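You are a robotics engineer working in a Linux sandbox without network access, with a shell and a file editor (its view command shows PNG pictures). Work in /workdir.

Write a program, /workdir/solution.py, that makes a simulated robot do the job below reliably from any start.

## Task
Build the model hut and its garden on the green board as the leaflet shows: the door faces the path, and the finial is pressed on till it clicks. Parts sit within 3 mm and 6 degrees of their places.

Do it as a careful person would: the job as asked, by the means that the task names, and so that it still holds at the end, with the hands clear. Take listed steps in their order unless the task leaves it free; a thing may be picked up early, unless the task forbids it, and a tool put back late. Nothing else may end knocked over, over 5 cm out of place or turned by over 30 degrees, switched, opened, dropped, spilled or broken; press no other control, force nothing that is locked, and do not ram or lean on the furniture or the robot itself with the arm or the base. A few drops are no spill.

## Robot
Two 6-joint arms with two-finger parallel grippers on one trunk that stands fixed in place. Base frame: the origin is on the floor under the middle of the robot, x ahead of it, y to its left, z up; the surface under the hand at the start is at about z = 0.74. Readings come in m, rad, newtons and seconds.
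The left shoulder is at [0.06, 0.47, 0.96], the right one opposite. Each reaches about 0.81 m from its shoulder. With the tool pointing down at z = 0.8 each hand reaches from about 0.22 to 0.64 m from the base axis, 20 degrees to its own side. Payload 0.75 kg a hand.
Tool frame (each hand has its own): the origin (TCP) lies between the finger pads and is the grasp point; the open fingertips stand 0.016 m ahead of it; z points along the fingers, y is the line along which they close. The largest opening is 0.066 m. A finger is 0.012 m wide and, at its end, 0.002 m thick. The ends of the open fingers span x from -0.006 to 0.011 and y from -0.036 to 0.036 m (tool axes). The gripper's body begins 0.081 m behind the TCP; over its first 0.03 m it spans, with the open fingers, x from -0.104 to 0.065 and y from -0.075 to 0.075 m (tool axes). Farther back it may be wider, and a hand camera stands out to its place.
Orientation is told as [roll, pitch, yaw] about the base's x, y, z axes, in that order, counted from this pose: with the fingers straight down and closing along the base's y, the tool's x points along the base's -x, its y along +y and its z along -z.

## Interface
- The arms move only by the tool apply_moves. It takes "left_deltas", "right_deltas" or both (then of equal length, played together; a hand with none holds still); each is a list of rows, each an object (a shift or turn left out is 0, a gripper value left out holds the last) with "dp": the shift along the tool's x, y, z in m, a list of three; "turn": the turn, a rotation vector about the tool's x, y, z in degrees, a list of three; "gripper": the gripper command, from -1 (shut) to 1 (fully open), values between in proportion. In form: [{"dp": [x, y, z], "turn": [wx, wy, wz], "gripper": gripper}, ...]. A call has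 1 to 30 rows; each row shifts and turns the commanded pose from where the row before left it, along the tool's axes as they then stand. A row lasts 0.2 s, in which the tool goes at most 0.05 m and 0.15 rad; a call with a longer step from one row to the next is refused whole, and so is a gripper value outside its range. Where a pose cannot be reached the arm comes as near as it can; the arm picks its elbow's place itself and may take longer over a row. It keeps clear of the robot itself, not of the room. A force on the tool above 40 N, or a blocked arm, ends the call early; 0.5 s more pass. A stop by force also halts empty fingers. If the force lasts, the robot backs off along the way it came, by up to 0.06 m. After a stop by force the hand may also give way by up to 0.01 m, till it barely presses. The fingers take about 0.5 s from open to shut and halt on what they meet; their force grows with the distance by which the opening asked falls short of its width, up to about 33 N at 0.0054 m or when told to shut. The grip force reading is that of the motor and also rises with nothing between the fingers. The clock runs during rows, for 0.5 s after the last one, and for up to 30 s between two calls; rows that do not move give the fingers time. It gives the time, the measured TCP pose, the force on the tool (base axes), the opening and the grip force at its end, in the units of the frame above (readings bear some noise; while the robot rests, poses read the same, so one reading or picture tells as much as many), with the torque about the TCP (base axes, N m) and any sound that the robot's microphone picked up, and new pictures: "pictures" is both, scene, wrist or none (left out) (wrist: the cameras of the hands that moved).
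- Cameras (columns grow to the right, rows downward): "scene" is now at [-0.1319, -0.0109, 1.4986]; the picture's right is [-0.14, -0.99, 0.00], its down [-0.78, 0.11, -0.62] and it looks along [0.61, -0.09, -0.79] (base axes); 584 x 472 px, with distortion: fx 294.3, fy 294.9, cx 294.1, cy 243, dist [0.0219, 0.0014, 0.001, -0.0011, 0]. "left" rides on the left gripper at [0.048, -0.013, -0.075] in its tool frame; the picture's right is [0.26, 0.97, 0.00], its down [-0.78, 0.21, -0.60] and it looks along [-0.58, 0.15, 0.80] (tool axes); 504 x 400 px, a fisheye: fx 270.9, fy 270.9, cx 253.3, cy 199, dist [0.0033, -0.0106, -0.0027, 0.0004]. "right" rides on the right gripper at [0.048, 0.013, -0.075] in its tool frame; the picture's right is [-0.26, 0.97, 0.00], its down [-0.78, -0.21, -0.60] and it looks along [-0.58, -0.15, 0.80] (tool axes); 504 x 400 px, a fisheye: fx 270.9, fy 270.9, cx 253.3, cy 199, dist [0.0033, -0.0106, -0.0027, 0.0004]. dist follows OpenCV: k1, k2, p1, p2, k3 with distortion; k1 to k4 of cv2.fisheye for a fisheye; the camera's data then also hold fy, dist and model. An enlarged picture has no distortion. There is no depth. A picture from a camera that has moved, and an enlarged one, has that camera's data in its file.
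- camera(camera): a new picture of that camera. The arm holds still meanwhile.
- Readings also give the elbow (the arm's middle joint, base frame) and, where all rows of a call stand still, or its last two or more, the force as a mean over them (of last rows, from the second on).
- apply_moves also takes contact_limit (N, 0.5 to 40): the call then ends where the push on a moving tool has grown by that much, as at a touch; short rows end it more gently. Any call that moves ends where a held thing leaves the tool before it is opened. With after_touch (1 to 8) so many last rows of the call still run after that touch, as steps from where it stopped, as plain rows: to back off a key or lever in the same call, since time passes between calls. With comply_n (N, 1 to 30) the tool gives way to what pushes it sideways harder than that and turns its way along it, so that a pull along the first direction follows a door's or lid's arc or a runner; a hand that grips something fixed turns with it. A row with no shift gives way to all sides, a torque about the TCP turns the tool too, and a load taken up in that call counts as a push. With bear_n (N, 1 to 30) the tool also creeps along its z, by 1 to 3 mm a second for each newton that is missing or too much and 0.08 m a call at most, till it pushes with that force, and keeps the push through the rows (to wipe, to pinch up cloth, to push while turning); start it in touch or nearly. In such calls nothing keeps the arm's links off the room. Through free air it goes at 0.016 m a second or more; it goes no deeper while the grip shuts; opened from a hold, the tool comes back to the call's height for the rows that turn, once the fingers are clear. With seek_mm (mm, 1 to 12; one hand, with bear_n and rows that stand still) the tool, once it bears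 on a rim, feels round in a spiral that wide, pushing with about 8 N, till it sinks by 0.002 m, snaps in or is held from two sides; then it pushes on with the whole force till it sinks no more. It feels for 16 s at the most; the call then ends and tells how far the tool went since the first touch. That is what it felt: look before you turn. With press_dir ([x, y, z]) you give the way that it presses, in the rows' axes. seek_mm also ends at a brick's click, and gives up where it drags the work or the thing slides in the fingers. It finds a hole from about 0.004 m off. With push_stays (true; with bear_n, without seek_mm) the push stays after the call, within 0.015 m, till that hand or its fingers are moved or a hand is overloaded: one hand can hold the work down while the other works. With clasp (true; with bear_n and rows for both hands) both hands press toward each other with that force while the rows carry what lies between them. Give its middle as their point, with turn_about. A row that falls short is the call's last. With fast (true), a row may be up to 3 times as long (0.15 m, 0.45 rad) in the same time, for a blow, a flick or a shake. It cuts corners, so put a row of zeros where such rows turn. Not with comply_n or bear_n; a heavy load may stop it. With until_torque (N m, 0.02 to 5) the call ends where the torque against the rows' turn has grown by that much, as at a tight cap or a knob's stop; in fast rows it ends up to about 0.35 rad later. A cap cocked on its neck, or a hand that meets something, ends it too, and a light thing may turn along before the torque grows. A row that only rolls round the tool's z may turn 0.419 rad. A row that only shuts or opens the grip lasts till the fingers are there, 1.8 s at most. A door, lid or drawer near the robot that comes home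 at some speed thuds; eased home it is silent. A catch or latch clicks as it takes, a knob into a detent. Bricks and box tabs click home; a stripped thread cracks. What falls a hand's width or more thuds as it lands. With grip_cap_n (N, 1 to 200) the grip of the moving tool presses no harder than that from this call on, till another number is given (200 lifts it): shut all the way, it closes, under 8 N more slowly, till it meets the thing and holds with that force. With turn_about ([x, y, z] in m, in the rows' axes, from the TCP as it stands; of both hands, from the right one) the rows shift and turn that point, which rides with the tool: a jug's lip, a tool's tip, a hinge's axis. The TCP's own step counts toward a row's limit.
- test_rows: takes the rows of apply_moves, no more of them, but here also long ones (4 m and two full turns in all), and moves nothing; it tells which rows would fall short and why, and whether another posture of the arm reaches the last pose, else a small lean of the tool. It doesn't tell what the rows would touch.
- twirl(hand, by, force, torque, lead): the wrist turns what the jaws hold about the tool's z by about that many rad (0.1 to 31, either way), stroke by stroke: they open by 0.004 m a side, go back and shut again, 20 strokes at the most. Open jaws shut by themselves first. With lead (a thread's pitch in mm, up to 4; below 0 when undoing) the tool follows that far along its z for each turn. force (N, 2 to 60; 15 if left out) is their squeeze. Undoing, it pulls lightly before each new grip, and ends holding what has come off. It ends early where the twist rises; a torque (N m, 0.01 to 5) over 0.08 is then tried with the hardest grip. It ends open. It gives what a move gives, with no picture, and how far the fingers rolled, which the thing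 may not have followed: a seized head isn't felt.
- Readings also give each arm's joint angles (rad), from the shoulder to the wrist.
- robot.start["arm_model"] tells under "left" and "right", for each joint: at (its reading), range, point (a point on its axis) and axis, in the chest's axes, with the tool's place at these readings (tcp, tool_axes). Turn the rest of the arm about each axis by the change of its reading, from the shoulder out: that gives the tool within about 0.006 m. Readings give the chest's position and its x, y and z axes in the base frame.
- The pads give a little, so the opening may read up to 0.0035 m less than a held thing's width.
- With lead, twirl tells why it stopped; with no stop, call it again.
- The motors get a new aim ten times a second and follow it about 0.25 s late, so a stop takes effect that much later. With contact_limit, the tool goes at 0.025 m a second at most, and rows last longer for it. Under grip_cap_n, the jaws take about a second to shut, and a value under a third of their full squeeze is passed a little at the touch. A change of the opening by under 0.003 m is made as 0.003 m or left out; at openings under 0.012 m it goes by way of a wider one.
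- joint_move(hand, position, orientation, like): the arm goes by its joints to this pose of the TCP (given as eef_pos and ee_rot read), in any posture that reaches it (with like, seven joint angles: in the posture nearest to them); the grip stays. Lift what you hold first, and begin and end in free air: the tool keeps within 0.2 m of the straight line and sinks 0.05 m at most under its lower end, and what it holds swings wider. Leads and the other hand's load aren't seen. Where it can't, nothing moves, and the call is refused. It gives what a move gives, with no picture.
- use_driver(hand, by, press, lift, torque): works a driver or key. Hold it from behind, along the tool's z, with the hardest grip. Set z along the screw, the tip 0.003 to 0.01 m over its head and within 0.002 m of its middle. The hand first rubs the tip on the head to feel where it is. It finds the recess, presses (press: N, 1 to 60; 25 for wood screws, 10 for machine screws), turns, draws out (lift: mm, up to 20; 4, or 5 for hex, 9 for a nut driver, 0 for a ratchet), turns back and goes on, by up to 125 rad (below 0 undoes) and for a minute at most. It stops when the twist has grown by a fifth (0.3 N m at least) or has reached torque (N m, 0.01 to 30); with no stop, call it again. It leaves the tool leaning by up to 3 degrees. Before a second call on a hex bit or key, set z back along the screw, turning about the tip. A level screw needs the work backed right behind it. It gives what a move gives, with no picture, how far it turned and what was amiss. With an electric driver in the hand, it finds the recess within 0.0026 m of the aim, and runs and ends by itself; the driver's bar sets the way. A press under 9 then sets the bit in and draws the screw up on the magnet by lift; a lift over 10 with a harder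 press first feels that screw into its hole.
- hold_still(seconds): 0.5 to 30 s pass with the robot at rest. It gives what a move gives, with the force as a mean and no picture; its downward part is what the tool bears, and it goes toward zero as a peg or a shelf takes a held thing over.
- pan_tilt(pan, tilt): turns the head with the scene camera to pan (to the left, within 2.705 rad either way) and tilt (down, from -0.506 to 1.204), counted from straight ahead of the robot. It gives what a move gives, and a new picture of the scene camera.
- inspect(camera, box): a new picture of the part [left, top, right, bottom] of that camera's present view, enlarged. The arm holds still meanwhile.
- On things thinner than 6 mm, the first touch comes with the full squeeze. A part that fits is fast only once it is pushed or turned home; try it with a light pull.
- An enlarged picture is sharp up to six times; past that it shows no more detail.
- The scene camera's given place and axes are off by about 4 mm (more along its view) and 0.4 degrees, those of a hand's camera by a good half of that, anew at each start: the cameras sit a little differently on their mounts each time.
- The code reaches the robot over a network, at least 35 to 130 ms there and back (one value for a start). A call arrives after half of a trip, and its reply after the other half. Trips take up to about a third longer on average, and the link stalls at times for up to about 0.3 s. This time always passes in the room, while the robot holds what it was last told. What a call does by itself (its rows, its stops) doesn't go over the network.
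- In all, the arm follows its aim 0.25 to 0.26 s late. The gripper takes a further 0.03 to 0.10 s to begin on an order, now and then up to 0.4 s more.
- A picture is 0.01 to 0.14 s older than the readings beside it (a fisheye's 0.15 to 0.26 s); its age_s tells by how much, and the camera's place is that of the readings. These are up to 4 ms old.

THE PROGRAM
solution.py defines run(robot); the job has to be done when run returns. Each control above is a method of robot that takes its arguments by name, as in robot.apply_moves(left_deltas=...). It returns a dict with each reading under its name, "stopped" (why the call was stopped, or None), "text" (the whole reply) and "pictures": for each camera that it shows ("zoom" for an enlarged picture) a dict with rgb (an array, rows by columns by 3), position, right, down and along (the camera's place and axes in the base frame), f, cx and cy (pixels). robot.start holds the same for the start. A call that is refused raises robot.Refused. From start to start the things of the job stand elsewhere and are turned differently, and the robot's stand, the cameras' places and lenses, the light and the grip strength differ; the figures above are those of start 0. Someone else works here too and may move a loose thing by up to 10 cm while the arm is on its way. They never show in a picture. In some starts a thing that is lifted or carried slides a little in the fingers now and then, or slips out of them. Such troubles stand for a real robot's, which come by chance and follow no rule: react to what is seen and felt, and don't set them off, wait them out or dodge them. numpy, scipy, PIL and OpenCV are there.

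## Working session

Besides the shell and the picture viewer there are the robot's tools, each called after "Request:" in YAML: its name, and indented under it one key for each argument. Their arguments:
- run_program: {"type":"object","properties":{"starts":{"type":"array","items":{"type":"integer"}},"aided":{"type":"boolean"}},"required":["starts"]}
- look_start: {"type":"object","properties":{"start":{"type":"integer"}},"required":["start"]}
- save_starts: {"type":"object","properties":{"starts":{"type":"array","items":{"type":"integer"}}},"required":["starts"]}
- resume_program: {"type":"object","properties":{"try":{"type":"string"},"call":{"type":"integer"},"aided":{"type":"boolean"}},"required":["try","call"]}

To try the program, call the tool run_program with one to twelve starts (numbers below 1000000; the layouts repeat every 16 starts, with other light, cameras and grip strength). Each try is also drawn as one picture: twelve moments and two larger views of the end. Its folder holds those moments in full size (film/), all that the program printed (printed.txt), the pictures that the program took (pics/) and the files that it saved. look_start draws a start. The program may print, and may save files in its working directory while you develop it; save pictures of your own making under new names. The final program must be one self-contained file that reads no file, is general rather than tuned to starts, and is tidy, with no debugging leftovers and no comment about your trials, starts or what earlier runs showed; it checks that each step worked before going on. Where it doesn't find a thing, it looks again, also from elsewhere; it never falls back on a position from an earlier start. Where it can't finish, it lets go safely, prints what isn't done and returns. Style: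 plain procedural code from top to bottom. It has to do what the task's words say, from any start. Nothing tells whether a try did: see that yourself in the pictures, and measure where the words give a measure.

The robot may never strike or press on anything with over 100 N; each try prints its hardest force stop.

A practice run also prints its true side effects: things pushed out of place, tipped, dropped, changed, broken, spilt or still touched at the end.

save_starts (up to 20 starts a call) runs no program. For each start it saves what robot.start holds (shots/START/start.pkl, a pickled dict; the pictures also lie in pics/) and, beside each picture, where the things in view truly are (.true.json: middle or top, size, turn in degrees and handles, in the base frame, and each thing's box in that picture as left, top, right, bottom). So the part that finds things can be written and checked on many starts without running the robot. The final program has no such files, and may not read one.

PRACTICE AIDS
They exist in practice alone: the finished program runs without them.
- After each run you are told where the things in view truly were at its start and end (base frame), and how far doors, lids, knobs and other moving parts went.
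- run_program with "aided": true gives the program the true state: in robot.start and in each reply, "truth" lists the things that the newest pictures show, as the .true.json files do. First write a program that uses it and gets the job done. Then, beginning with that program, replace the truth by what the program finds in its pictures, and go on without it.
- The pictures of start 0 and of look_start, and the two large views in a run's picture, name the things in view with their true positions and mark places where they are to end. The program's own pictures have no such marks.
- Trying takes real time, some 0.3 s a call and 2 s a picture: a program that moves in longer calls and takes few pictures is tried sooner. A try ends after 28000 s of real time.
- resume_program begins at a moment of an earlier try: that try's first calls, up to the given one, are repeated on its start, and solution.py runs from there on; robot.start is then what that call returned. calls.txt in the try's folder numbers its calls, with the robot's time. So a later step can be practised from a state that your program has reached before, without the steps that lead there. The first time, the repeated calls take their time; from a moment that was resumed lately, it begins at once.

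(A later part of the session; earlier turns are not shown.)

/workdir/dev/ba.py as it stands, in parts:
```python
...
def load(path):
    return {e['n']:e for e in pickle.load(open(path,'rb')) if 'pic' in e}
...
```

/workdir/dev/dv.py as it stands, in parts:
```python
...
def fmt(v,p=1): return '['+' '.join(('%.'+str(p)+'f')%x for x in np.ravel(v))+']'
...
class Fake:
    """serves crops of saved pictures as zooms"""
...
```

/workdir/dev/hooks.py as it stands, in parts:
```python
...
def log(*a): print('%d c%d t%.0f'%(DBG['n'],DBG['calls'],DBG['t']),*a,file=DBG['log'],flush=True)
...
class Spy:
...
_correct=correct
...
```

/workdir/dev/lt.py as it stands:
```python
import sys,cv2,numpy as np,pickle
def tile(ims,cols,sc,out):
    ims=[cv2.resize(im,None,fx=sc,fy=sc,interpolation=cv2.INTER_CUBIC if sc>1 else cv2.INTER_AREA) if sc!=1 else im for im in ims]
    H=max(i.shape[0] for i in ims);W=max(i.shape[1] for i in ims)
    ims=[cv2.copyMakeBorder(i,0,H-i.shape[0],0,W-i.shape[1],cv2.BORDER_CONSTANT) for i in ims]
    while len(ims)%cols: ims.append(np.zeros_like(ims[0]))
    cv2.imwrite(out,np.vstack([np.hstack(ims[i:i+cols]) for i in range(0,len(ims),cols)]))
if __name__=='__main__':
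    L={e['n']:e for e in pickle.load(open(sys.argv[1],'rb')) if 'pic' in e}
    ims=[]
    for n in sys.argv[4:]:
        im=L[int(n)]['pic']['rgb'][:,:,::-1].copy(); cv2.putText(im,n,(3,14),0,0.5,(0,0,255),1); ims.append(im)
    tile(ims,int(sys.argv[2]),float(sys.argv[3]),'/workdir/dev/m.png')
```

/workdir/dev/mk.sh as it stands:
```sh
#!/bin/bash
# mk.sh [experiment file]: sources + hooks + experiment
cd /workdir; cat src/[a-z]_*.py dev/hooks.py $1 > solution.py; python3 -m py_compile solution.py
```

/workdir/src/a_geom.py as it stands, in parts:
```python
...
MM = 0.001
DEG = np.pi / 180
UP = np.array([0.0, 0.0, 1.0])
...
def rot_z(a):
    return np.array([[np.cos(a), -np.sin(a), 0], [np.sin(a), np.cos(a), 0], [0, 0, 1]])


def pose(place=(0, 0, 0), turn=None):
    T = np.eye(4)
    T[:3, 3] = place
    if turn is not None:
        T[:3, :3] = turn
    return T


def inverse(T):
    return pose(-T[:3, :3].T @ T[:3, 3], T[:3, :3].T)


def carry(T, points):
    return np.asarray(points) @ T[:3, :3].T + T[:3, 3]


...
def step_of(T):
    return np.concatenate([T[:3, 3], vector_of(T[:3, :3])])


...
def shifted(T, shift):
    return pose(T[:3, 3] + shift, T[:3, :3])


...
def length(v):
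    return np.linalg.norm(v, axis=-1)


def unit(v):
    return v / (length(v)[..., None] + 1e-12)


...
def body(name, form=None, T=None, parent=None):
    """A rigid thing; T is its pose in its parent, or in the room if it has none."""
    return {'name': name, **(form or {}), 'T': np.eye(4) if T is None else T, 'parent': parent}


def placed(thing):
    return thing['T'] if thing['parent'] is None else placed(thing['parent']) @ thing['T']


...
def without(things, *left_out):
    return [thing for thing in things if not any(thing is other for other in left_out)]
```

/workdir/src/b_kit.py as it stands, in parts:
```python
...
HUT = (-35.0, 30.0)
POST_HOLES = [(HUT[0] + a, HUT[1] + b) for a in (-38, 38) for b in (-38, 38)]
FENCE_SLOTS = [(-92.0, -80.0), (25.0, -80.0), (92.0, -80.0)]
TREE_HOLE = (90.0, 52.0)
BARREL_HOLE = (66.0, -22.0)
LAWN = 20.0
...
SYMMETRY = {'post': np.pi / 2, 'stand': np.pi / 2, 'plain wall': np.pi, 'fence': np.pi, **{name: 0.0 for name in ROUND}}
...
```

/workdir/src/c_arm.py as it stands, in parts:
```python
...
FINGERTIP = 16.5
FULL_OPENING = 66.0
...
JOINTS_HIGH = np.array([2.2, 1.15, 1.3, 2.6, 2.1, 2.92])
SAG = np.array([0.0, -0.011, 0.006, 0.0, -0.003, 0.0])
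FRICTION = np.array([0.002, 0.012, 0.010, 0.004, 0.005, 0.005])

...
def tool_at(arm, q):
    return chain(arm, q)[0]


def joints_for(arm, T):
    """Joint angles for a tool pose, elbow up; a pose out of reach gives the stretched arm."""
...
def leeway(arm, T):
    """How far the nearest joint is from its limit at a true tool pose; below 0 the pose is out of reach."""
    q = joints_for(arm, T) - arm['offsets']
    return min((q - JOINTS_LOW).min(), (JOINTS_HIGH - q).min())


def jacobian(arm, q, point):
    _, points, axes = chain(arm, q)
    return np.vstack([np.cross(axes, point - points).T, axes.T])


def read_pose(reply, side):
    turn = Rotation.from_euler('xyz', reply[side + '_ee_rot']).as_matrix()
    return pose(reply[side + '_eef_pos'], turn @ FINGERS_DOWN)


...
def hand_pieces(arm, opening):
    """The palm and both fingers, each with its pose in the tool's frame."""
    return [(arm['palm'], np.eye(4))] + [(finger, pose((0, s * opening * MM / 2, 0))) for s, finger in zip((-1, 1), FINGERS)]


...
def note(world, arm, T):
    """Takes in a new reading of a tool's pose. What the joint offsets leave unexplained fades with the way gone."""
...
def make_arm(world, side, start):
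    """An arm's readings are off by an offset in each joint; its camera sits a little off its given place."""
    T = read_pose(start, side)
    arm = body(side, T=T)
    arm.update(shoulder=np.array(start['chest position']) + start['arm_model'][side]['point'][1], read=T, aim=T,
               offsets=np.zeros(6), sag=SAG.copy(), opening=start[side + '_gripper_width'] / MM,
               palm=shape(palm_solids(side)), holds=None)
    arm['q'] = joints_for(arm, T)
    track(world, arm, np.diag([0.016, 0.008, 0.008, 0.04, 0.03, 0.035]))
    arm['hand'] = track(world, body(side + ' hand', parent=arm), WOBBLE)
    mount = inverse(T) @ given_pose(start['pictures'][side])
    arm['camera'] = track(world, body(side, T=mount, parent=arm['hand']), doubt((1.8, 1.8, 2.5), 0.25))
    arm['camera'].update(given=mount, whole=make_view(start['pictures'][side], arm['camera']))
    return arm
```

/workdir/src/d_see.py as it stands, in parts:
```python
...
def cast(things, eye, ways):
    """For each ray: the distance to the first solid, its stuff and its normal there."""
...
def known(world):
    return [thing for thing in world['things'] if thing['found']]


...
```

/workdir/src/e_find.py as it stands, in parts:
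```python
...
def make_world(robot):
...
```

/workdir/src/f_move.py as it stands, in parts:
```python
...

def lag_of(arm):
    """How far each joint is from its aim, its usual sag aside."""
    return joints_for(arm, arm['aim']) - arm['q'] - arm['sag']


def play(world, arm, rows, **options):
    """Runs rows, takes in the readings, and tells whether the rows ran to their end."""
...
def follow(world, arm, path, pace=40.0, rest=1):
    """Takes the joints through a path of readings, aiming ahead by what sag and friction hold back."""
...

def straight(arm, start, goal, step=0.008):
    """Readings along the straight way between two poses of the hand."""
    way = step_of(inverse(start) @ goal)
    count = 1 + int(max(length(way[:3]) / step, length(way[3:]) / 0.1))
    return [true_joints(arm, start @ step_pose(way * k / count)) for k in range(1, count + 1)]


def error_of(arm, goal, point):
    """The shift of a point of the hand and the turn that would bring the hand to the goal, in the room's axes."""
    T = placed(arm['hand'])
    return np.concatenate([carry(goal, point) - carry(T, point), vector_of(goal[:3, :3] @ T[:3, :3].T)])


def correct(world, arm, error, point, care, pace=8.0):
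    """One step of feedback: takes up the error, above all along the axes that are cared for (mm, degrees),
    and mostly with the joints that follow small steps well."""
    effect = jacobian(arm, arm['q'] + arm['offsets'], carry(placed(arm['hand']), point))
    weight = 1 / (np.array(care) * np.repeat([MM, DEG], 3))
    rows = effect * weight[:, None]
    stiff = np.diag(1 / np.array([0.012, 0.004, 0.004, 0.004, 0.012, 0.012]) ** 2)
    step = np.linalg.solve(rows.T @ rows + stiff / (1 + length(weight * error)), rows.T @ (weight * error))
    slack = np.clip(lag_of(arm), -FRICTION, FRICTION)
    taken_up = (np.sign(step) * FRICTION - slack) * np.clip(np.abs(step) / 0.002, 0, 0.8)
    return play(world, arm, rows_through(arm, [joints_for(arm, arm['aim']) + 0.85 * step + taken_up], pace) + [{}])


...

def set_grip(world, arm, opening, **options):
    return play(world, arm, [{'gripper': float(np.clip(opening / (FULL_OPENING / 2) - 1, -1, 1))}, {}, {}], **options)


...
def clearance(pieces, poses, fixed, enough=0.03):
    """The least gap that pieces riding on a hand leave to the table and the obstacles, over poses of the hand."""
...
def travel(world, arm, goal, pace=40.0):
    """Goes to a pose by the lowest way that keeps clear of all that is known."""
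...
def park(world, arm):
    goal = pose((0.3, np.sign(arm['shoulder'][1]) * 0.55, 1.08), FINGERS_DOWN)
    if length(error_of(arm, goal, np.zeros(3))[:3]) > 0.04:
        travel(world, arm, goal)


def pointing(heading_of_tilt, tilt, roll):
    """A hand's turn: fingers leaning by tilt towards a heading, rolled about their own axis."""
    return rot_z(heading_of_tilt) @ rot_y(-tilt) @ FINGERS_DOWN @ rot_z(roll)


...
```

```bash
cd /workdir; cat > dev/e9.py <<'E'
FR=np.array([2.6,13,7.5,2.5,4.5,3])*1e-3
def creep(world,arm,shift,point,care,law='A'):
    effect=jacobian(arm,arm['q']+arm['offsets'],carry(placed(arm['hand']),point))
    rates=np.linalg.inv(effect)[:,:3]
    slack=arm.setdefault('slack',np.zeros(6))
    if law=='A':
        best=np.zeros(3); grid=np.mgrid[-4:5,-4:5,-4:5].reshape(3,-1).T
        for size in (2.0,0.6,0.2,0.07):
            steps=best+grid*size*MM; cost=(length(steps-shift)/(9*MM))**2*3
            for scale in (0.7,1,1.3):
                gap=FR*scale+ (1-scale)*np.sign(steps@rates.T)*slack*0-0
                a=steps@rates.T; room=(FR-np.sign(a)*slack)*scale
                moved=np.sign(a)*np.maximum(np.abs(a)-room,0)
                cost=cost+(((moved@effect[:3].T-shift)/(np.array(care)*MM))**2).sum(1)/3
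            best=steps[cost.argmin()]
    else:
        best=shift.copy(); t=effect[:3,0]; e=shift@t/(t@t)
        best=best+t*(np.sign(e)*FR[0]-slack[0])*min(abs(e)/0.0008,1)*0.8
    q=arm['q']
    play(world,arm,[{'dp':(arm['aim'][:3,:3].T@best).tolist()},{}])
    dq=arm['q']-q; a=rates@best
    s=np.clip(slack+a-dq,-FR,FR); sure=np.clip((np.abs(dq)-0.15*FR)/(0.3*FR),0,1)
    arm['slack']=s*(1-sure)+sure*np.sign(dq)*FR
    return best
def run(robot):
    world=make_world(Spy(robot)); out=[]; rng=np.random.default_rng(0)
    arm,other=world['arms']; park(world,other); O=np.array([0,0,0.05])
    for T in [pose((0.45,0.05,0.88),pointing(-0.8,0.3,0.5)),pose((0.40,0.30,0.86),pointing(0,0,0))]:
        travel(world,arm,shifted(T,UP*0.03))
        for trial in range(18):
            law='ABC'[trial%3]; G=shifted(T,np.r_[rng.normal(size=2)*0.003,0])
            follow(world,arm,straight(arm,placed(arm['hand']),shifted(G,UP*0.03)),20)
            q=arm['q']; follow(world,arm,straight(arm,placed(arm['hand']),shifted(G,UP*0.008)),10)
            arm['slack']=np.clip(2*(arm['q']-q),-FR,FR); errs=[]
            for i in range(12):
                e=error_of(arm,G,O); errs.append(-e[:3]); h=-e[2]
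                if h<-0.002: break
                e[2]=-0.004 if length(e[:2])<0.00035 and h<0.003 or h<0 else max(0.0015-h,-0.002)
                if law=='B': _correct(world,arm,e,O,(0.2,0.2,0.7,0.5,0.5,0.5))
                else: creep(world,arm,e[:3],O,(0.2,0.2,0.7),law)
            log(law,' '.join('%.1f/%.1f'%(length(e[:2])*1e3,e[2]*1e3) for e in errs))
E
dev/mk.sh dev/e9.py
```

```text
(no output)
```

Request:
run_program:
  starts: [0]

```text
start 0: the program ran to its end; ended at 436 s after 379 calls; force stops 0; side effects: none; picture: runs/012_start0/film.png
truly, at the start (base frame, m): green garden board middle [0.44, -0.047, 0.75], turned -86.0 degrees; grooved corner post middle [0.52, 0.345, 0.784], turned -90.0 degrees; grooved corner post middle [0.52, 0.285, 0.784], turned -90.0 degrees; grooved corner post middle [0.52, 0.225, 0.784], turned -90.0 degrees; grooved corner post middle [0.52, 0.165, 0.784], turned -90.0 degrees; plain wall panel middle [0.455, 0.2, 0.779], turned -90.0 degrees; window wall panel middle [0.39, 0.31, 0.779], turned -90.0 degrees; window wall panel middle [0.455, 0.31, 0.779], turned -90.0 degrees; door wall panel middle [0.39, 0.2, 0.779], turned -90.0 degrees; large roof tier middle [0.476, -0.301, 0.765], turned -83.0 degrees; medium roof tier middle [0.312, -0.317, 0.761], turned -83.0 degrees; small roof tier middle [0.296, -0.456, 0.763], turned -83.0 degrees; tree trunk middle [0.538, -0.434, 0.791], turned -83.0 degrees; wide tree crown middle [0.406, -0.452, 0.756], turned -83.0 degrees; small tree crown middle [0.482, -0.441, 0.758], turned -83.0 degrees; rain barrel middle [0.27, 0.31, 0.765], turned -90.0 degrees
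truly, at the end (base frame, m): green garden board middle [0.44, -0.047, 0.75], turned -86.0 degrees; grooved corner post middle [0.52, 0.345, 0.784], turned -90.0 degrees; grooved corner post middle [0.52, 0.285, 0.784], turned -90.0 degrees; grooved corner post middle [0.52, 0.225, 0.784], turned -90.0 degrees; grooved corner post middle [0.52, 0.165, 0.784], turned -90.0 degrees; plain wall panel middle [0.455, 0.2, 0.779], turned -90.0 degrees; window wall panel middle [0.39, 0.31, 0.779], turned -90.0 degrees; window wall panel middle [0.455, 0.31, 0.779], turned -90.0 degrees; door wall panel middle [0.39, 0.2, 0.779], turned -90.0 degrees; large roof tier middle [0.476, -0.301, 0.765], turned -83.0 degrees; medium roof tier middle [0.312, -0.317, 0.761], turned -83.0 degrees; small roof tier middle [0.296, -0.456, 0.763], turned -83.0 degrees; tree trunk middle [0.538, -0.434, 0.791], turned -83.0 degrees; wide tree crown middle [0.406, -0.452, 0.756], turned -83.0 degrees; small tree crown middle [0.482, -0.441, 0.758], turned -83.0 degrees; rain barrel middle [0.27, 0.31, 0.765], turned -90.0 degrees
```

```bash
cd /workdir; for l in A B C; do grep " $l " $(ls -d runs/* | tail -1)/log.txt | cut -d' ' -f4-; done
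```

```text
A 1.4/7.2 0.9/5.6 0.8/4.2 0.6/2.6 0.7/2.6 1.0/2.3 0.3/2.6 0.8/-2.5
A 1.1/8.1 0.9/5.2 0.7/3.8 1.2/2.4 1.0/2.0 0.9/2.1 1.4/2.7 0.4/1.1 0.6/1.1 0.7/1.1 0.7/1.1 0.6/1.2
A 1.7/8.7 0.8/6.4 0.5/4.0 1.0/2.4 0.6/2.6 0.8/3.6 0.8/3.7 0.6/3.8 0.2/3.8 1.8/1.2 0.5/1.3 0.6/1.2
A 2.5/9.1 2.8/5.6 2.2/1.4 1.2/1.8 0.4/1.1 0.2/1.2 1.1/-1.5 0.7/-5.1
A 3.7/7.2 0.9/6.0 0.9/4.1 0.9/2.3 1.4/2.0 1.0/1.6 0.3/1.2 0.1/-1.7 0.2/-5.6
A 1.7/8.2 1.1/5.7 0.5/4.0 0.3/2.6 0.7/-0.5 0.7/-0.5 0.7/-4.0
A 2.4/9.4 0.4/4.6 0.3/2.3 0.9/-2.2
A 1.2/7.9 0.9/4.8 0.9/2.4 0.6/1.0 0.4/0.0 0.6/-0.2 1.0/-5.0
A 1.7/9.2 0.5/5.5 0.5/3.4 1.1/1.4 0.8/0.4 0.7/0.0 0.6/-0.2 0.7/-4.5
A 0.7/8.3 1.1/6.0 0.7/3.6 0.5/1.8 0.6/1.2 0.6/1.0 0.3/0.7 0.7/-2.3
A 2.1/8.7 1.5/5.4 0.6/2.7 0.6/2.1 0.1/1.1 0.7/-3.1
A 3.1/7.5 1.0/5.3 0.2/3.6 0.8/2.6 1.0/2.6 0.8/1.4 0.9/1.2 0.5/1.2 0.4/2.5 0.2/2.7 0.5/-1.2 0.6/-5.0
B 0.8/9.2 1.0/6.9 0.7/4.2 0.3/1.8 1.4/-2.1
B 1.0/8.4 2.0/3.6 1.1/2.4 1.1/1.1 0.7/0.5 1.4/0.3 0.6/2.0 1.3/1.0 0.5/0.8 1.5/0.5 0.3/1.9 0.0/0.4
B 1.8/8.9 1.2/7.4 1.2/4.2 1.0/2.2 0.3/1.9 1.0/-1.4 2.0/-7.1
B 1.8/9.3 0.7/7.7 1.4/7.3 1.6/5.5 0.7/3.8 1.6/0.5 0.1/-0.2 1.5/-5.1
B 1.8/8.3 0.3/6.9 0.4/5.1 0.3/3.0 0.9/0.4 1.3/0.3 1.1/0.3 1.2/1.2 0.5/1.9 1.1/2.1 0.4/2.1 0.5/2.1
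B 2.2/9.6 1.2/4.9 0.2/4.3 0.5/2.5 2.6/0.7 1.0/0.3 1.0/1.3 1.4/1.5 0.5/1.4 1.4/1.6 1.2/2.2 0.8/1.5
B 2.9/7.4 2.7/3.8 0.8/2.0 0.8/2.1 0.6/0.7 0.8/0.8 1.1/3.4 0.2/2.8 1.8/-0.4 0.7/-4.2
B 1.2/8.6 0.2/5.6 0.5/4.1 0.7/2.4 1.3/0.4 1.1/1.2 0.4/1.2 0.7/1.4 1.2/3.0 1.6/2.3 0.5/2.4 0.5/2.4
B 1.5/8.2 1.3/5.3 1.2/3.9 1.7/3.0 1.1/1.5 0.8/0.6 0.5/1.3 0.9/1.3 0.7/1.6 0.7/1.9 1.2/2.0 1.1/1.3
B 1.8/8.9 1.6/5.9 1.2/4.0 1.0/2.2 1.4/1.0 1.8/0.3 0.9/0.4 0.5/2.3 2.4/2.7 2.0/2.6 1.3/2.2 1.0/1.3
B 1.1/8.3 1.1/6.7 0.8/4.7 1.5/3.7 1.8/0.9 1.6/0.2 1.5/0.5 1.8/2.3 1.0/2.7 1.2/2.8 1.0/2.7 0.5/2.7
B 2.6/9.2 1.6/5.7 0.3/3.2 2.3/2.3 0.6/1.0 1.5/0.9 1.3/0.8 0.5/1.3 1.3/1.5 1.5/1.7 0.7/1.8 0.6/2.2
C 0.6/9.8 0.9/7.6 3.6/4.3 1.6/0.8 1.6/-1.1 1.1/-5.7
C 1.0/9.3 1.4/6.3 0.9/2.8 1.0/0.8 0.8/-0.3 0.9/-3.0
C 1.4/9.2 0.7/6.9 1.0/2.5 1.2/0.8 1.3/-0.6 0.5/-4.5
C 1.3/9.2 2.3/3.4 2.0/-1.2 1.0/-4.9
C 1.2/7.8 1.5/5.8 2.9/-0.3 1.9/-5.2
C 1.4/9.5 1.6/5.9 2.4/0.4 1.0/0.9 0.8/1.8 1.0/1.8 1.4/1.6 0.4/0.3 0.4/-0.3 1.7/-0.3 0.8/-5.4
C 2.3/7.5 2.5/4.3 3.1/0.9 1.0/1.4 1.2/1.5 1.2/1.5 1.2/1.1 1.1/1.0 1.1/-0.2 1.1/-0.2 1.4/-1.5 0.4/-5.8
C 3.0/9.2 3.3/3.9 2.9/0.4 1.6/1.3 1.8/1.3 1.6/1.3 0.5/0.6 0.0/0.4 0.5/-0.4 0.8/-2.2
C 2.0/9.0 2.0/5.2 3.1/1.2 0.1/0.7 0.1/-2.3
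C 2.1/9.0 2.8/5.5 3.1/1.5 0.7/1.2 1.1/1.0 1.0/1.0 1.0/1.0 0.9/0.9 0.4/0.7 0.4/0.5 1.0/0.5 1.7/0.7
C 1.8/9.2 1.5/5.9 1.4/2.9 1.4/0.2 1.1/0.0 1.0/0.4 0.4/2.0 0.6/2.1 0.8/2.3 0.9/2.3 2.1/1.8 1.1/0.8
C 2.5/8.8 2.8/4.6 3.6/0.5 1.7/1.3 1.8/1.3 1.7/1.2 0.6/0.0 0.8/0.0 2.1/-0.1 2.0/0.1 1.0/1.6 1.2/1.7
```

```bash
cd /workdir; python3 - <<'E'
s=open('src/f_move.py').read()
a=s.index('def lag_of'); b=s.index('def straight')
s=s[:a]+'''def aim_of(arm):
    """Where the joints are told to be: ahead of their readings by their sag and by what friction holds back."""
    return arm['q'] + SAG + arm['slack']


def play(world, arm, rows, **options):
    """Runs rows, takes in the readings, and tells whether the rows ran to their end."""
    for first in range(0, len(rows), 30):
        reply = world['robot'].apply_moves(**{arm['name'] + '_deltas': rows[first:first + 30]}, **options)
        note(world, arm, read_pose(reply, arm['name']))
        arm['opening'] = reply[arm['name'] + '_gripper_width'] / MM
        arm['force'] = np.array(reply[arm['name'] + '_force'])
        world['reply'] = reply
        if reply['stopped']:
            arm['slack'] = np.zeros(6)
            return False
    return True


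def rows_through(arm, aims, pace):
    """Rows that take the aim through these joint angles, at most pace mm a row; None is a pause."""
    rows, q = [], aim_of(arm)
    T = tool_at(arm, q)
    for aim in aims:
        if aim is None:
            rows.append({})
            continue
        way = [tool_at(arm, between) for between in np.linspace(q, aim, 7)]
        steps = np.array([step_of(inverse(a) @ b) for a, b in zip(way, way[1:])])
        count = int(np.ceil(6 * max(length(steps[:, :3]).max() / (pace * MM), length(steps[:, 3:]).max() / (0.0033 * pace), 1e-6)))
        for between in np.linspace(q, aim, count + 1)[1:]:
            following = tool_at(arm, between)
            step = step_of(inverse(T) @ following)
            rows.append({'dp': step[:3].tolist(), 'turn': np.degrees(step[3:]).tolist()})
            T = following
        q = aim
    return rows


def follow(world, arm, path, pace=40.0):
    """Takes the joints through a path of readings, aiming ahead by what sag and friction hold back."""
    aims, q = [], arm['q']
    slack = np.clip(arm['slack'], -FRICTION, FRICTION)
    for goal in path:
        if goal is not None:
            slack = np.clip(slack + 2 * (goal - q), -FRICTION, FRICTION)
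            q = goal
        aims.append(None if goal is None else goal + SAG + slack)
    rows = rows_through(arm, aims, pace)
    arm['slack'] = slack
    return play(world, arm, rows + [{}])


'''+s[b:]
a=s.index('def correct'); b=s.index('def set_grip')
s=s[:a]+'''GRID = np.mgrid[-4:5, -4:5, -4:5].reshape(3, -1).T


def creep(world, arm, shift, point, care=(0.2, 0.2, 0.7), strain=0.0):
    """Shifts a point of the hand by a little. The step is the one that is likeliest to do it, given how far each
    joint is from overcoming its friction. In touch, strain is the share of a pent-up push that counts as still there."""
    effect = jacobian(arm, arm['q'] + arm['offsets'], carry(placed(arm['hand']), point))
    rates = np.linalg.inv(effect)[:, :3]
    slack, best = arm['slack'], shift
    for size in (4.0, 1.3, 0.4, 0.12):
        steps = best + GRID * size * MM
        turns = steps @ rates.T
        cost = 0.1 * (length(steps - shift) / MM) ** 2
        for scale in (0.7, 1.0, 1.3):
            pull = turns + slack + (scale - 1) * np.clip(slack, -FRICTION, FRICTION)
            moved = (pull - np.clip(pull, -scale * FRICTION, scale * FRICTION)) @ effect[:3].T
            cost += (((moved - shift) / (np.array(care) * MM)) ** 2).sum(1)
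        best = steps[cost.argmin()]
    q, count = arm['q'], 1 + int(length(best) / (10 * MM))
    if not play(world, arm, [{'dp': (tool_at(arm, aim_of(arm))[:3, :3].T @ best / count).tolist()}] * count + [{}]):
        return False
    gone = arm['q'] - q
    slack = slack + rates @ best - gone
    held = np.clip(slack, -FRICTION, FRICTION)
    sliding = np.clip(np.abs(gone) / (0.3 * FRICTION) - 0.5, 0, 1) * (1 - strain)
    arm['slack'] = held + sliding * (np.sign(gone) * FRICTION - held) + strain * (slack - held)
    return True


'''+s[b:]
open('src/f_move.py','w').write(s)
s=open('src/c_arm.py').read()
s=s.replace("SAG = np.array([0.0, -0.011, 0.006, 0.0, -0.003, 0.0])\nFRICTION = np.array([0.002, 0.012, 0.010, 0.004, 0.005, 0.005])","SAG = np.array([0.0, -0.008, 0.005, 0.0, -0.005, 0.0])\nFRICTION = np.array([0.0026, 0.013, 0.0075, 0.0025, 0.0045, 0.003])")
s=s.replace("read=T, aim=T,","read=T,").replace("sag=SAG.copy(),","slack=np.zeros(6),")
open('src/c_arm.py','w').write(s)
E
cat > src/g_plan.py <<'E'


# ---------------------------------------------------------------- choosing a grip

# For each kind of part: the heading of the line along which the fingers close, the width there,
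# the height at which the fingers cross the part's axis, and the lowest height that they reach.
GRIPS = {'post': [(90, 20, 66, 53)], 'plain wall': [(90, 6, 63, 55.5)],
         'door wall': [(90, 6, 63, 55.5), (270, 6, 63, 55.5)], 'window wall': [(90, 6, 63, 55.5), (270, 6, 63, 55.5)],
         'fence': [(90, 6, 31, 20), (0, 52, 31, 20)], 'barrel': [(0, 26, 32, 20)], 'finial': [(0, 24, 8.5, 3)],
         'large roof': [(0, 28, 36, 29.8)], 'medium roof': [(0, 28, 28, 22)], 'small roof': [(0, 14, 34, 28)],
         'trunk': [(0, 16, 45, 33)], 'wide crown': [(0, 56, 12, 4)], 'small crown': [(0, 40, 10, 3)]}
HOVER = 0.035


def grips_of(name):
    """The poses of a hand that holds such a part, in the part's frame, with the width held and a cost."""
    for across, width, cross, low in GRIPS[name]:
        for tilt in np.radians(np.arange(-60, 61, 6)):
            beyond = min((cross + 2 * abs(np.sin(tilt)) - low - 5 * abs(np.sin(tilt))) / np.cos(tilt), 16.0)
            turn = pointing((across - 90) * DEG, tilt, 0)
            middle = UP * (low + 5 * abs(np.sin(tilt)) + beyond * np.cos(tilt))
            yield pose((middle + turn[:, 2] * (beyond - FINGERTIP)) * MM, turn), width, ((tilt - 0.15) / 0.7) ** 2


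def alike(name, T):
    """All poses in which a part looks the same as at T."""
    period = SYMMETRY.get(name, 2 * np.pi) or np.pi / 12
    return [T @ pose(turn=rot_z(a)) for a in np.arange(0, 2 * np.pi - 0.01, period)]


def opening_for(width):
    return min(width + 16, FULL_OPENING)


def reach_cost(arm, T, rise):
    room = min(leeway(arm, T), leeway(arm, shifted(T, UP * rise)) + 0.02)
    return np.inf if room < 0.04 else (0.06 / room) ** 2 + 0.15 * joints_for(arm, T)[3] ** 2


def room_cost(world, arm, part, at, T, opening, fixed):
    """What it costs that the hand at T comes near other things, or hides the part at its pose from the scene camera."""
    palm, *fingers = hand_pieces(arm, opening)
    poses = [shifted(T, UP * rise) for rise in (0, 0.015, 0.035)]
    gap = min(clearance([palm], poses, fixed + [(part, inverse(at))], 0.03) - 0.008, clearance(fingers, poses, fixed, 0.012))
    if gap < 0.002:
        return np.inf
    eye = placed(world['head'])[:3, 3]
    points = carry(at, part['skin'][::1 + len(part['skin']) // 40])
    far = cast([body('piece', piece, T @ offset) for piece, offset in [palm] + fingers], eye, unit(points - eye))[0]
    return (0.003 / gap) ** 2 + 0.8 * np.mean(far < length(points - eye))


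def best_end(world, arm, part, options, grip, opening, fixed, bound=np.inf):
    """The cheapest of a part's poses [(cost of reach, pose), ...] for a hand that holds it so."""
    best = bound, None
    for cost, at in options:
        if cost < best[0]:
            cost += room_cost(world, arm, part, at, at @ grip, opening, fixed)
            best = (cost, at) if cost < best[0] else best
    return best if best[1] is not None else (np.inf, None)


def ranked(arm, name, T, grip, rise):
    return sorted([(reach_cost(arm, at @ grip, rise), at) for at in alike(name, T)], key=lambda option: option[0])


def plan(world, part, start, goal, depth, arms):
    """The best way to take a part from one pose to another: (cost, arm, the hand's pose in the part's frame, width)."""
    drafts = []
    for arm in arms:
        fixed = [(thing, inverse(placed(thing))) for thing in without(known(world), part)]
        for grip, width, cost in grips_of(part['name']):
            starts = ranked(arm, part['name'], start, grip, HOVER)
            if starts[0][0] < np.inf:
                goals = ranked(arm, part['name'], goal, grip, depth + 0.02)
                drafts.append((cost + starts[0][0] + goals[0][0], cost, arm, grip, width, starts, goals, fixed))
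    best = np.inf, None, None, None
    for least, cost, arm, grip, width, starts, goals, fixed in sorted(drafts, key=lambda draft: draft[0]):
        if least < best[0]:
            cost += best_end(world, arm, part, goals, grip, opening_for(width), fixed, best[0] - cost - starts[0][0])[0]
            first, at = best_end(world, arm, part, starts, grip, opening_for(width), fixed, best[0] - cost)
            if at is not None:
                best = cost + first, arm, inverse(start) @ at @ grip, width
    return best


def make_steps(world):
    """The leaflet's steps in their order: a kind of part, what it is set on, its pose there and how deep it goes in."""
    x, y = HUT
    steps = [('post', 'board', (a, b, 10), 0, 10) for a, b in POST_HOLES]
    steps += [('door wall', 'board', (x, y - 38, LAWN), 0, 70), ('window wall', 'board', (x + 38, y, LAWN), 90, 70),
              ('window wall', 'board', (x - 38, y, LAWN), -90, 70), ('plain wall', 'board', (x, y + 38, LAWN), 180, 70),
              ('large roof', 'board', (x, y, 82), 0, 8), ('medium roof', 'large roof', (0, 0, 28), 0, 14),
              ('small roof', 'medium roof', (0, 0, 20), 0, 14), ('finial', 'small roof', (0, 0, 26), 0, 12),
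              ('trunk', 'board', (*TREE_HOLE, 8), 0, 12), ('wide crown', 'trunk', (0, 0, 55), 0, 40),
              ('small crown', 'trunk', (0, 0, 79), 0, 16)]
    steps += [('fence', 'board', (a, b, 10), 0, 10) for a, b in FENCE_SLOTS] + [('barrel', 'board', (*BARREL_HOLE, 10), 0, 10)]
    named = {thing['name']: thing for thing in world['things']}
    return [{'name': name, 'base': named[base], 'T': pose(np.array(place) * MM, rot_z(turn * DEG)), 'depth': depth * MM, 'part': None}
            for name, base, place, turn, depth in steps]


def seat_of(step):
    return placed(step['base']) @ step['T']
E
cat > dev/p1.py <<'E'
exec(open('/workdir/dev/dv.py').read())
import json
def truth_world(n):
    st=pickle.load(open(f'/workdir/shots/{n}/start.pkl','rb')); tr=json.load(open(f'/workdir/shots/{n}/pics/000_scene.true.json'))
    tr=tr['things'] if isinstance(tr,dict) else tr
    w=make_world(Fake(st,[])); w['head']['T']=pose((-0.13,0,1.5))
    g=lambda k:[t for t in tr if k in t['name']]
    P=lambda t,z:pose((t['centre'][0],t['centre'][1],z),rot_z([v for k,v in t.items() if 'turn' in k][0]*DEG))
    w['board']['T']=P(g('board')[0],0.74)
    for k,at in (('door wall',(55,-5)),('plain wall',(55,60)),('barrel',(-55,-125))):
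        if g(k): w['rack']['T']=P(g(k)[0],0.74)@pose((-at[0]*MM,-at[1]*MM,0)); break
    miss=[]
    for p in w['parts'][13:]:
        k={'wide crown':'wide tree','small crown':'small tree'}.get(p['name'],p['name'])
        if not g(k): miss.append(p); continue
        (w['stand'] if k=='trunk' else p)['T']=P(g(k)[0],0.744)
    w['leaflet']['T']=pose((w['board']['T'][0,3]+0.2,w['board']['T'][1,3],0.74),rot_z(-np.pi/2))
    for t in w['things']: t['found']=True
    for p in miss: p['found']=False
    return w
if __name__=='__main__':
  for n in map(int,sys.argv[1:]):
    w=truth_world(n); out=[]; t=time.time(); free=list(w['parts'])
    for st in make_steps(w):
        part=[p for p in free if p['name']==st['name']][0]; free=without(free,part)
        c,arm,G,width=plan(w,part,placed(part),seat_of(st),st['depth'],w['arms']) if part['found'] else (0,None,0,0)
        out.append('%s%s'%(st['name'][0]+st['name'][-1],'?' if not part['found'] else ':XX' if arm is None else ':%s%d%s(%.1f)'%(arm['name'][0],round(np.arcsin(G[2,0])/DEG),'e' if width==52 else '',c)))
        part['parent'],part['T'],part['found']=st['base'],st['T'],True
    print(n,'rack',fmt(w['rack']['T'][:2,3],2),'%.0fs'%(time.time()-t),' '.join(out),flush=True)
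E
(python3 dev/p1.py 0 1 2 3 4 5 6 7 > /tmp/a.txt 2>&1 &  python3 dev/p1.py 8 9 10 11 12 13 14 15 > /tmp/b.txt 2>&1; wait); cat /tmp/a.txt /tmp/b.txt
```

```text
Traceback (most recent call last):
  File "/workdir/dev/p1.py", line 23, in <module>
    w=truth_world(n); out=[]; t=time.time(); free=list(w['parts'])
  File "/workdir/dev/p1.py", line 9, in truth_world
    w['board']['T']=P(g('board')[0],0.74)
                    ~^^^^^^^^^^^^^^^^^^^^
  File "/workdir/dev/p1.py", line 8, in <lambda>
    P=lambda t,z:pose((t['centre'][0],t['centre'][1],z),rot_z([v for k,v in t.items() if 'turn' in k][0]*DEG))
                                                              ~~~~~~~~~~~~~~~~~~~~~~~~~~~~~~~~~~~~~~~^^^
IndexError: list index out of range
Traceback (most recent call last):
  File "/workdir/dev/p1.py", line 23, in <module>
    w=truth_world(n); out=[]; t=time.time(); free=list(w['parts'])
  File "/workdir/dev/p1.py", line 9, in truth_world
    w['board']['T']=P(g('board')[0],0.74)
                    ~^^^^^^^^^^^^^^^^^^^^
  File "/workdir/dev/p1.py", line 8, in <lambda>
    P=lambda t,z:pose((t['centre'][0],t['centre'][1],z),rot_z([v for k,v in t.items() if 'turn' in k][0]*DEG))
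                                                              ~~~~~~~~~~~~~~~~~~~~~~~~~~~~~~~~~~~~~~~^^^
IndexError: list index out of range
```

```bash
cd /workdir; python3 -c "
import json
t=json.load(open('shots/0/pics/000_scene.true.json')); t=t['things'] if isinstance(t,dict) else t
print(t[0]); print([(x['name'],x['size']) for x in t[1:]])"
```

```text
{'name': 'green garden board', 'centre': [0.44, -0.047, 0.75], 'size': [0.26, 0.2, 0.02], 'yaw': -86.0, 'tilt': 0, 'foot_top_z': [0.74, 0.76], 'box': [235, 217, 327, 284]}
[('grooved corner post', [0.02, 0.02, 0.08]), ('grooved corner post', [0.02, 0.02, 0.08]), ('grooved corner post', [0.02, 0.02, 0.08]), ('grooved corner post', [0.02, 0.02, 0.08]), ('plain wall panel', [0.064, 0.006, 0.07]), ('window wall panel', [0.064, 0.009, 0.07]), ('window wall panel', [0.064, 0.009, 0.07]), ('door wall panel', [0.064, 0.009, 0.07]), ('large roof tier', [0.14, 0.14, 0.042]), ('medium roof tier', [0.128, 0.128, 0.034]), ('small roof tier', [0.1, 0.1, 0.038]), ('tree trunk', [0.016, 0.016, 0.095]), ('wide tree crown', [0.056, 0.056, 0.024]), ('small tree crown', [0.04, 0.04, 0.029]), ('rain barrel', [0.026, 0.026, 0.042])]
```

```bash
cd /workdir; sed -i "s/\[v for k,v in t.items() if 'turn' in k\]\[0\]/t['yaw']/" dev/p1.py; export OMP_NUM_THREADS=1; (python3 dev/p1.py 0 1 2 3 4 5 6 7 > /tmp/a.txt 2>&1 &  python3 dev/p1.py 8 9 10 11 12 13 14 15 > /tmp/b.txt 2>&1; wait); cat /tmp/a.txt /tmp/b.txt
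```

```text
/workdir/src/g_plan.py:81: RuntimeWarning: invalid value encountered in scalar subtract
  first, at = best_end(world, arm, part, starts, grip, opening_for(width), fixed, best[0] - cost)
0 rack [0.40 0.26] 5s pt:l0(0.5) pt:l-24(0.9) pt:l-24(1.1) pt:l42(3.0) dl:l-18(0.6) wl:XX wl:l-18(0.7) pl:l-30(1.1) lf:r-12(0.5) mf:r-18(0.8) sf:r-18(0.5) fl:l-24(1.4) tk:r-6(0.2) wn:r-12(0.3) sn:r-6(0.5) fe:l-24(1.1) fe:XX fe:r-42(3.2) bl:XX
1 rack [0.40 0.30] 4s pt:l6(0.5) pt:l6(0.4) pt:l-18(0.8) pt:l-12(0.5) dl:l-12(0.8) wl:l-12(0.5) wl:l-12(0.5) pl:l-6(0.5) lf:r-18(0.5) mf:r-18(0.8) sf:r-24(0.7) fl:l-12(0.5) tk:XX wn:XX sn:XX fe:l-24(1.5) fe:XX fe:XX bl:XX
2 rack [0.40 0.35] 5s pt:l-18(0.3) pt:l6(0.4) pt:l0(0.4) pt:l-12(0.6) dl:l-12(0.5) wl:l-12(0.3) wl:l-12(0.4) pl:l-6(0.4) lf:r-30(1.3) mf:r-36(1.3) sf:r-36(1.2) fl:l-6(0.5) tk:r-30(0.8) wn:r-12(0.8) sn:r-12(0.9) fe:l-24(1.1) fe:l18e(1.6) fe:l-12(1.1) bl:l-24(1.9)
3 rack [0.40 0.26] 6s pt:l6(0.4) pt:l-6(0.6) pt:l-12(0.8) pt:l-30(1.2) dl:l-6(0.6) wl:l-36(2.0) wl:l-6(0.4) pl:l-18(0.7) lf:r0(0.3) mf:r-18(0.5) sf:r-6(0.3) fl:l-24(1.0) tk:r-12(0.2) wn:r-12(0.3) sn:r0(0.5) fe:l-12e(1.2) fe:l-24e(2.3) fe:XX bl:XX
4 rack [0.40 0.35] 5s pt:l-18(0.3) pt:l6(0.5) pt:l0(0.4) pt:l-18(0.8) dl:l-12(0.5) wl:l-12(0.4) wl:l-12(0.4) pl:l-12(0.5) lf:r-30(1.0) mf:r-30(1.1) sf:r-30(1.0) fl:l-6(0.5) tk:r-24(0.7) wn:r-12(0.7) sn:r-6(0.7) fe:l-24(1.1) fe:l18e(1.5) fe:l-18(1.2) bl:l-36(2.2)
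5 rack [0.40 0.35] 6s pt:l-12(0.6) pt:l-30(1.5) pt:l6(0.4) pt:l-12(0.7) dl:l-6(0.7) wl:l-12(0.5) wl:l-24(0.9) pl:l-24(1.2) lf:r-24(0.8) mf:r-24(1.0) sf:r-30(0.9) fl:l-12(1.0) tk:r0(0.5) wn:r0(0.4) sn:r-6(0.5) fe:l12e(1.1) fe:l18e(1.0) fe:l-12(0.7) bl:l-18(1.0)
6 rack [0.49 0.30] 6s pt:l-18(0.8) pt:l42(2.9) pt:l-6(0.6) pt:l-18(1.2) dl:l-12(0.5) wl:l-18(0.6) wl:l-30(1.0) pl:l-42(2.9) lf:r-24(0.7) mf:r-24(0.8) sf:r-24(0.7) fl:l18(1.3) tk:r-6(0.4) wn:r0(0.3) sn:r-6(0.5) fe:l12e(1.2) fe:l-12e(1.3) fe:l-18(0.6) bl:l-18(1.0)
7 rack [0.49 0.30] 3s pt:l-6(0.5) pt:l-24(1.3) pt:l-30(1.2) pt:XX dl:l-18(0.7) wl:l-42(2.4) wl:l-18(1.0) pl:l-48(3.1) lf:r-36(1.5) mf:r-36(1.3) sf:r-36(1.3) fl:l-24(1.4) tk:r-18(1.1) wn:r-18(0.8) sn:r-18(1.1) fe:l-24(0.8) fe:l-18e(1.8) fe:XX bl:XX
/workdir/src/g_plan.py:81: RuntimeWarning: invalid value encountered in scalar subtract
  first, at = best_end(world, arm, part, starts, grip, opening_for(width), fixed, best[0] - cost)
8 rack [0.45 0.36] 4s pt:l-18(0.4) pt:l-18(0.4) pt:l0(0.5) pt:l-12(0.5) dl:l0(0.6) wl:l-6(0.4) wl:l-12(0.5) pl:l-12(0.4) lf:r-24(0.9) mf:r-30(1.1) sf:r-30(0.9) fl:l0(0.5) tk:XX wn:XX sn:XX fe:l-18(1.2) fe:XX fe:XX bl:XX
9 rack [0.40 0.20] 5s pt:l-24(1.0) pt:l-18(0.6) pt:XX pt:l-30(1.4) dl:r-48(2.6) wl:XX wl:l-18(0.7) pl:l-18(1.0) lf:r0(0.3) mf:r-18(0.4) sf:r0(0.3) fl:r-36(1.4) tk:r-24(0.8) wn:r-18(0.8) sn:r-12(0.8) fe:XX fe:XX fe:r-24(1.2) bl:XX
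10 rack [0.45 0.30] 3s pt:l-18(0.9) pt:l0(0.3) pt:l-24(1.0) pt:l0(0.4) dl:XX wl:l-18(0.6) wl:l-12(0.6) pl:l-6(0.4) lf:r-12(0.5) mf:r-18(0.7) sf:r-18(0.5) fl:l-12(0.9) tk:XX wn:XX sn:XX fe:XX fe:XX fe:XX bl:XX
11 rack [0.40 0.35] 6s pt:l-18(0.8) pt:l-30(1.4) pt:l6(0.4) pt:l-12(0.7) dl:l-12(0.7) wl:l-6(0.5) wl:l-36(1.5) pl:l-18(1.1) lf:r-12(0.5) mf:r-12(0.7) sf:r-18(0.5) fl:l-12(1.0) tk:r-12(0.7) wn:r-6(0.6) sn:r-12(0.5) fe:l24e(1.6) fe:l18e(0.9) fe:l-6(0.9) bl:l-18(1.0)
12 rack [0.45 0.40] 4s pt:l-12(0.3) pt:l-6(0.5) pt:l0(0.4) pt:l-24(0.9) dl:l-6(0.4) wl:l-18(0.6) wl:l0(0.5) pl:l-18(0.6) lf:XX mf:l-36(1.6) sf:XX fl:l-12(0.5) tk:r-48(2.5) wn:r-42(2.0) sn:r-42(2.5) fe:l-24(0.9) fe:l18e(1.6) fe:l-12(0.7) bl:l-36(1.9)
13 rack [0.40 0.20] 6s pt:l-6(0.7) pt:l-24(0.9) pt:l-30(1.2) pt:l48(4.3) dl:l-18(0.6) wl:XX wl:l-18(0.8) pl:l-36(1.3) lf:r0(0.3) mf:r0(0.5) sf:r-6(0.3) fl:r-36(1.5) tk:r-12(0.2) wn:r-12(0.3) sn:r-6(0.4) fe:l-12e(1.0) fe:XX fe:r-24(1.6) bl:XX
14 rack [0.40 0.35] 6s pt:l-18(0.3) pt:l6(0.4) pt:l6(0.4) pt:l0(0.4) dl:l-12(0.6) wl:l-12(0.4) wl:l-18(0.4) pl:l-12(0.4) lf:r-24(1.0) mf:r-30(1.1) sf:r-30(0.9) fl:l-6(0.5) tk:r-18(0.5) wn:r-6(0.6) sn:r-12(0.5) fe:l12e(1.2) fe:l-18(1.5) fe:l0(1.1) bl:l-12(0.9)
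15 rack [0.49 0.40] 3s pt:l0(0.4) pt:l-12(0.3) pt:l-12(0.6) pt:l-6(0.4) dl:l-12(0.3) wl:l-6(0.4) wl:l-12(0.5) pl:l-12(0.3) lf:r-42(2.1) mf:r-48(2.0) sf:r-48(1.8) fl:l-12(0.5) tk:XX wn:XX sn:XX fe:l-24(1.2) fe:XX fe:XX bl:XX
```

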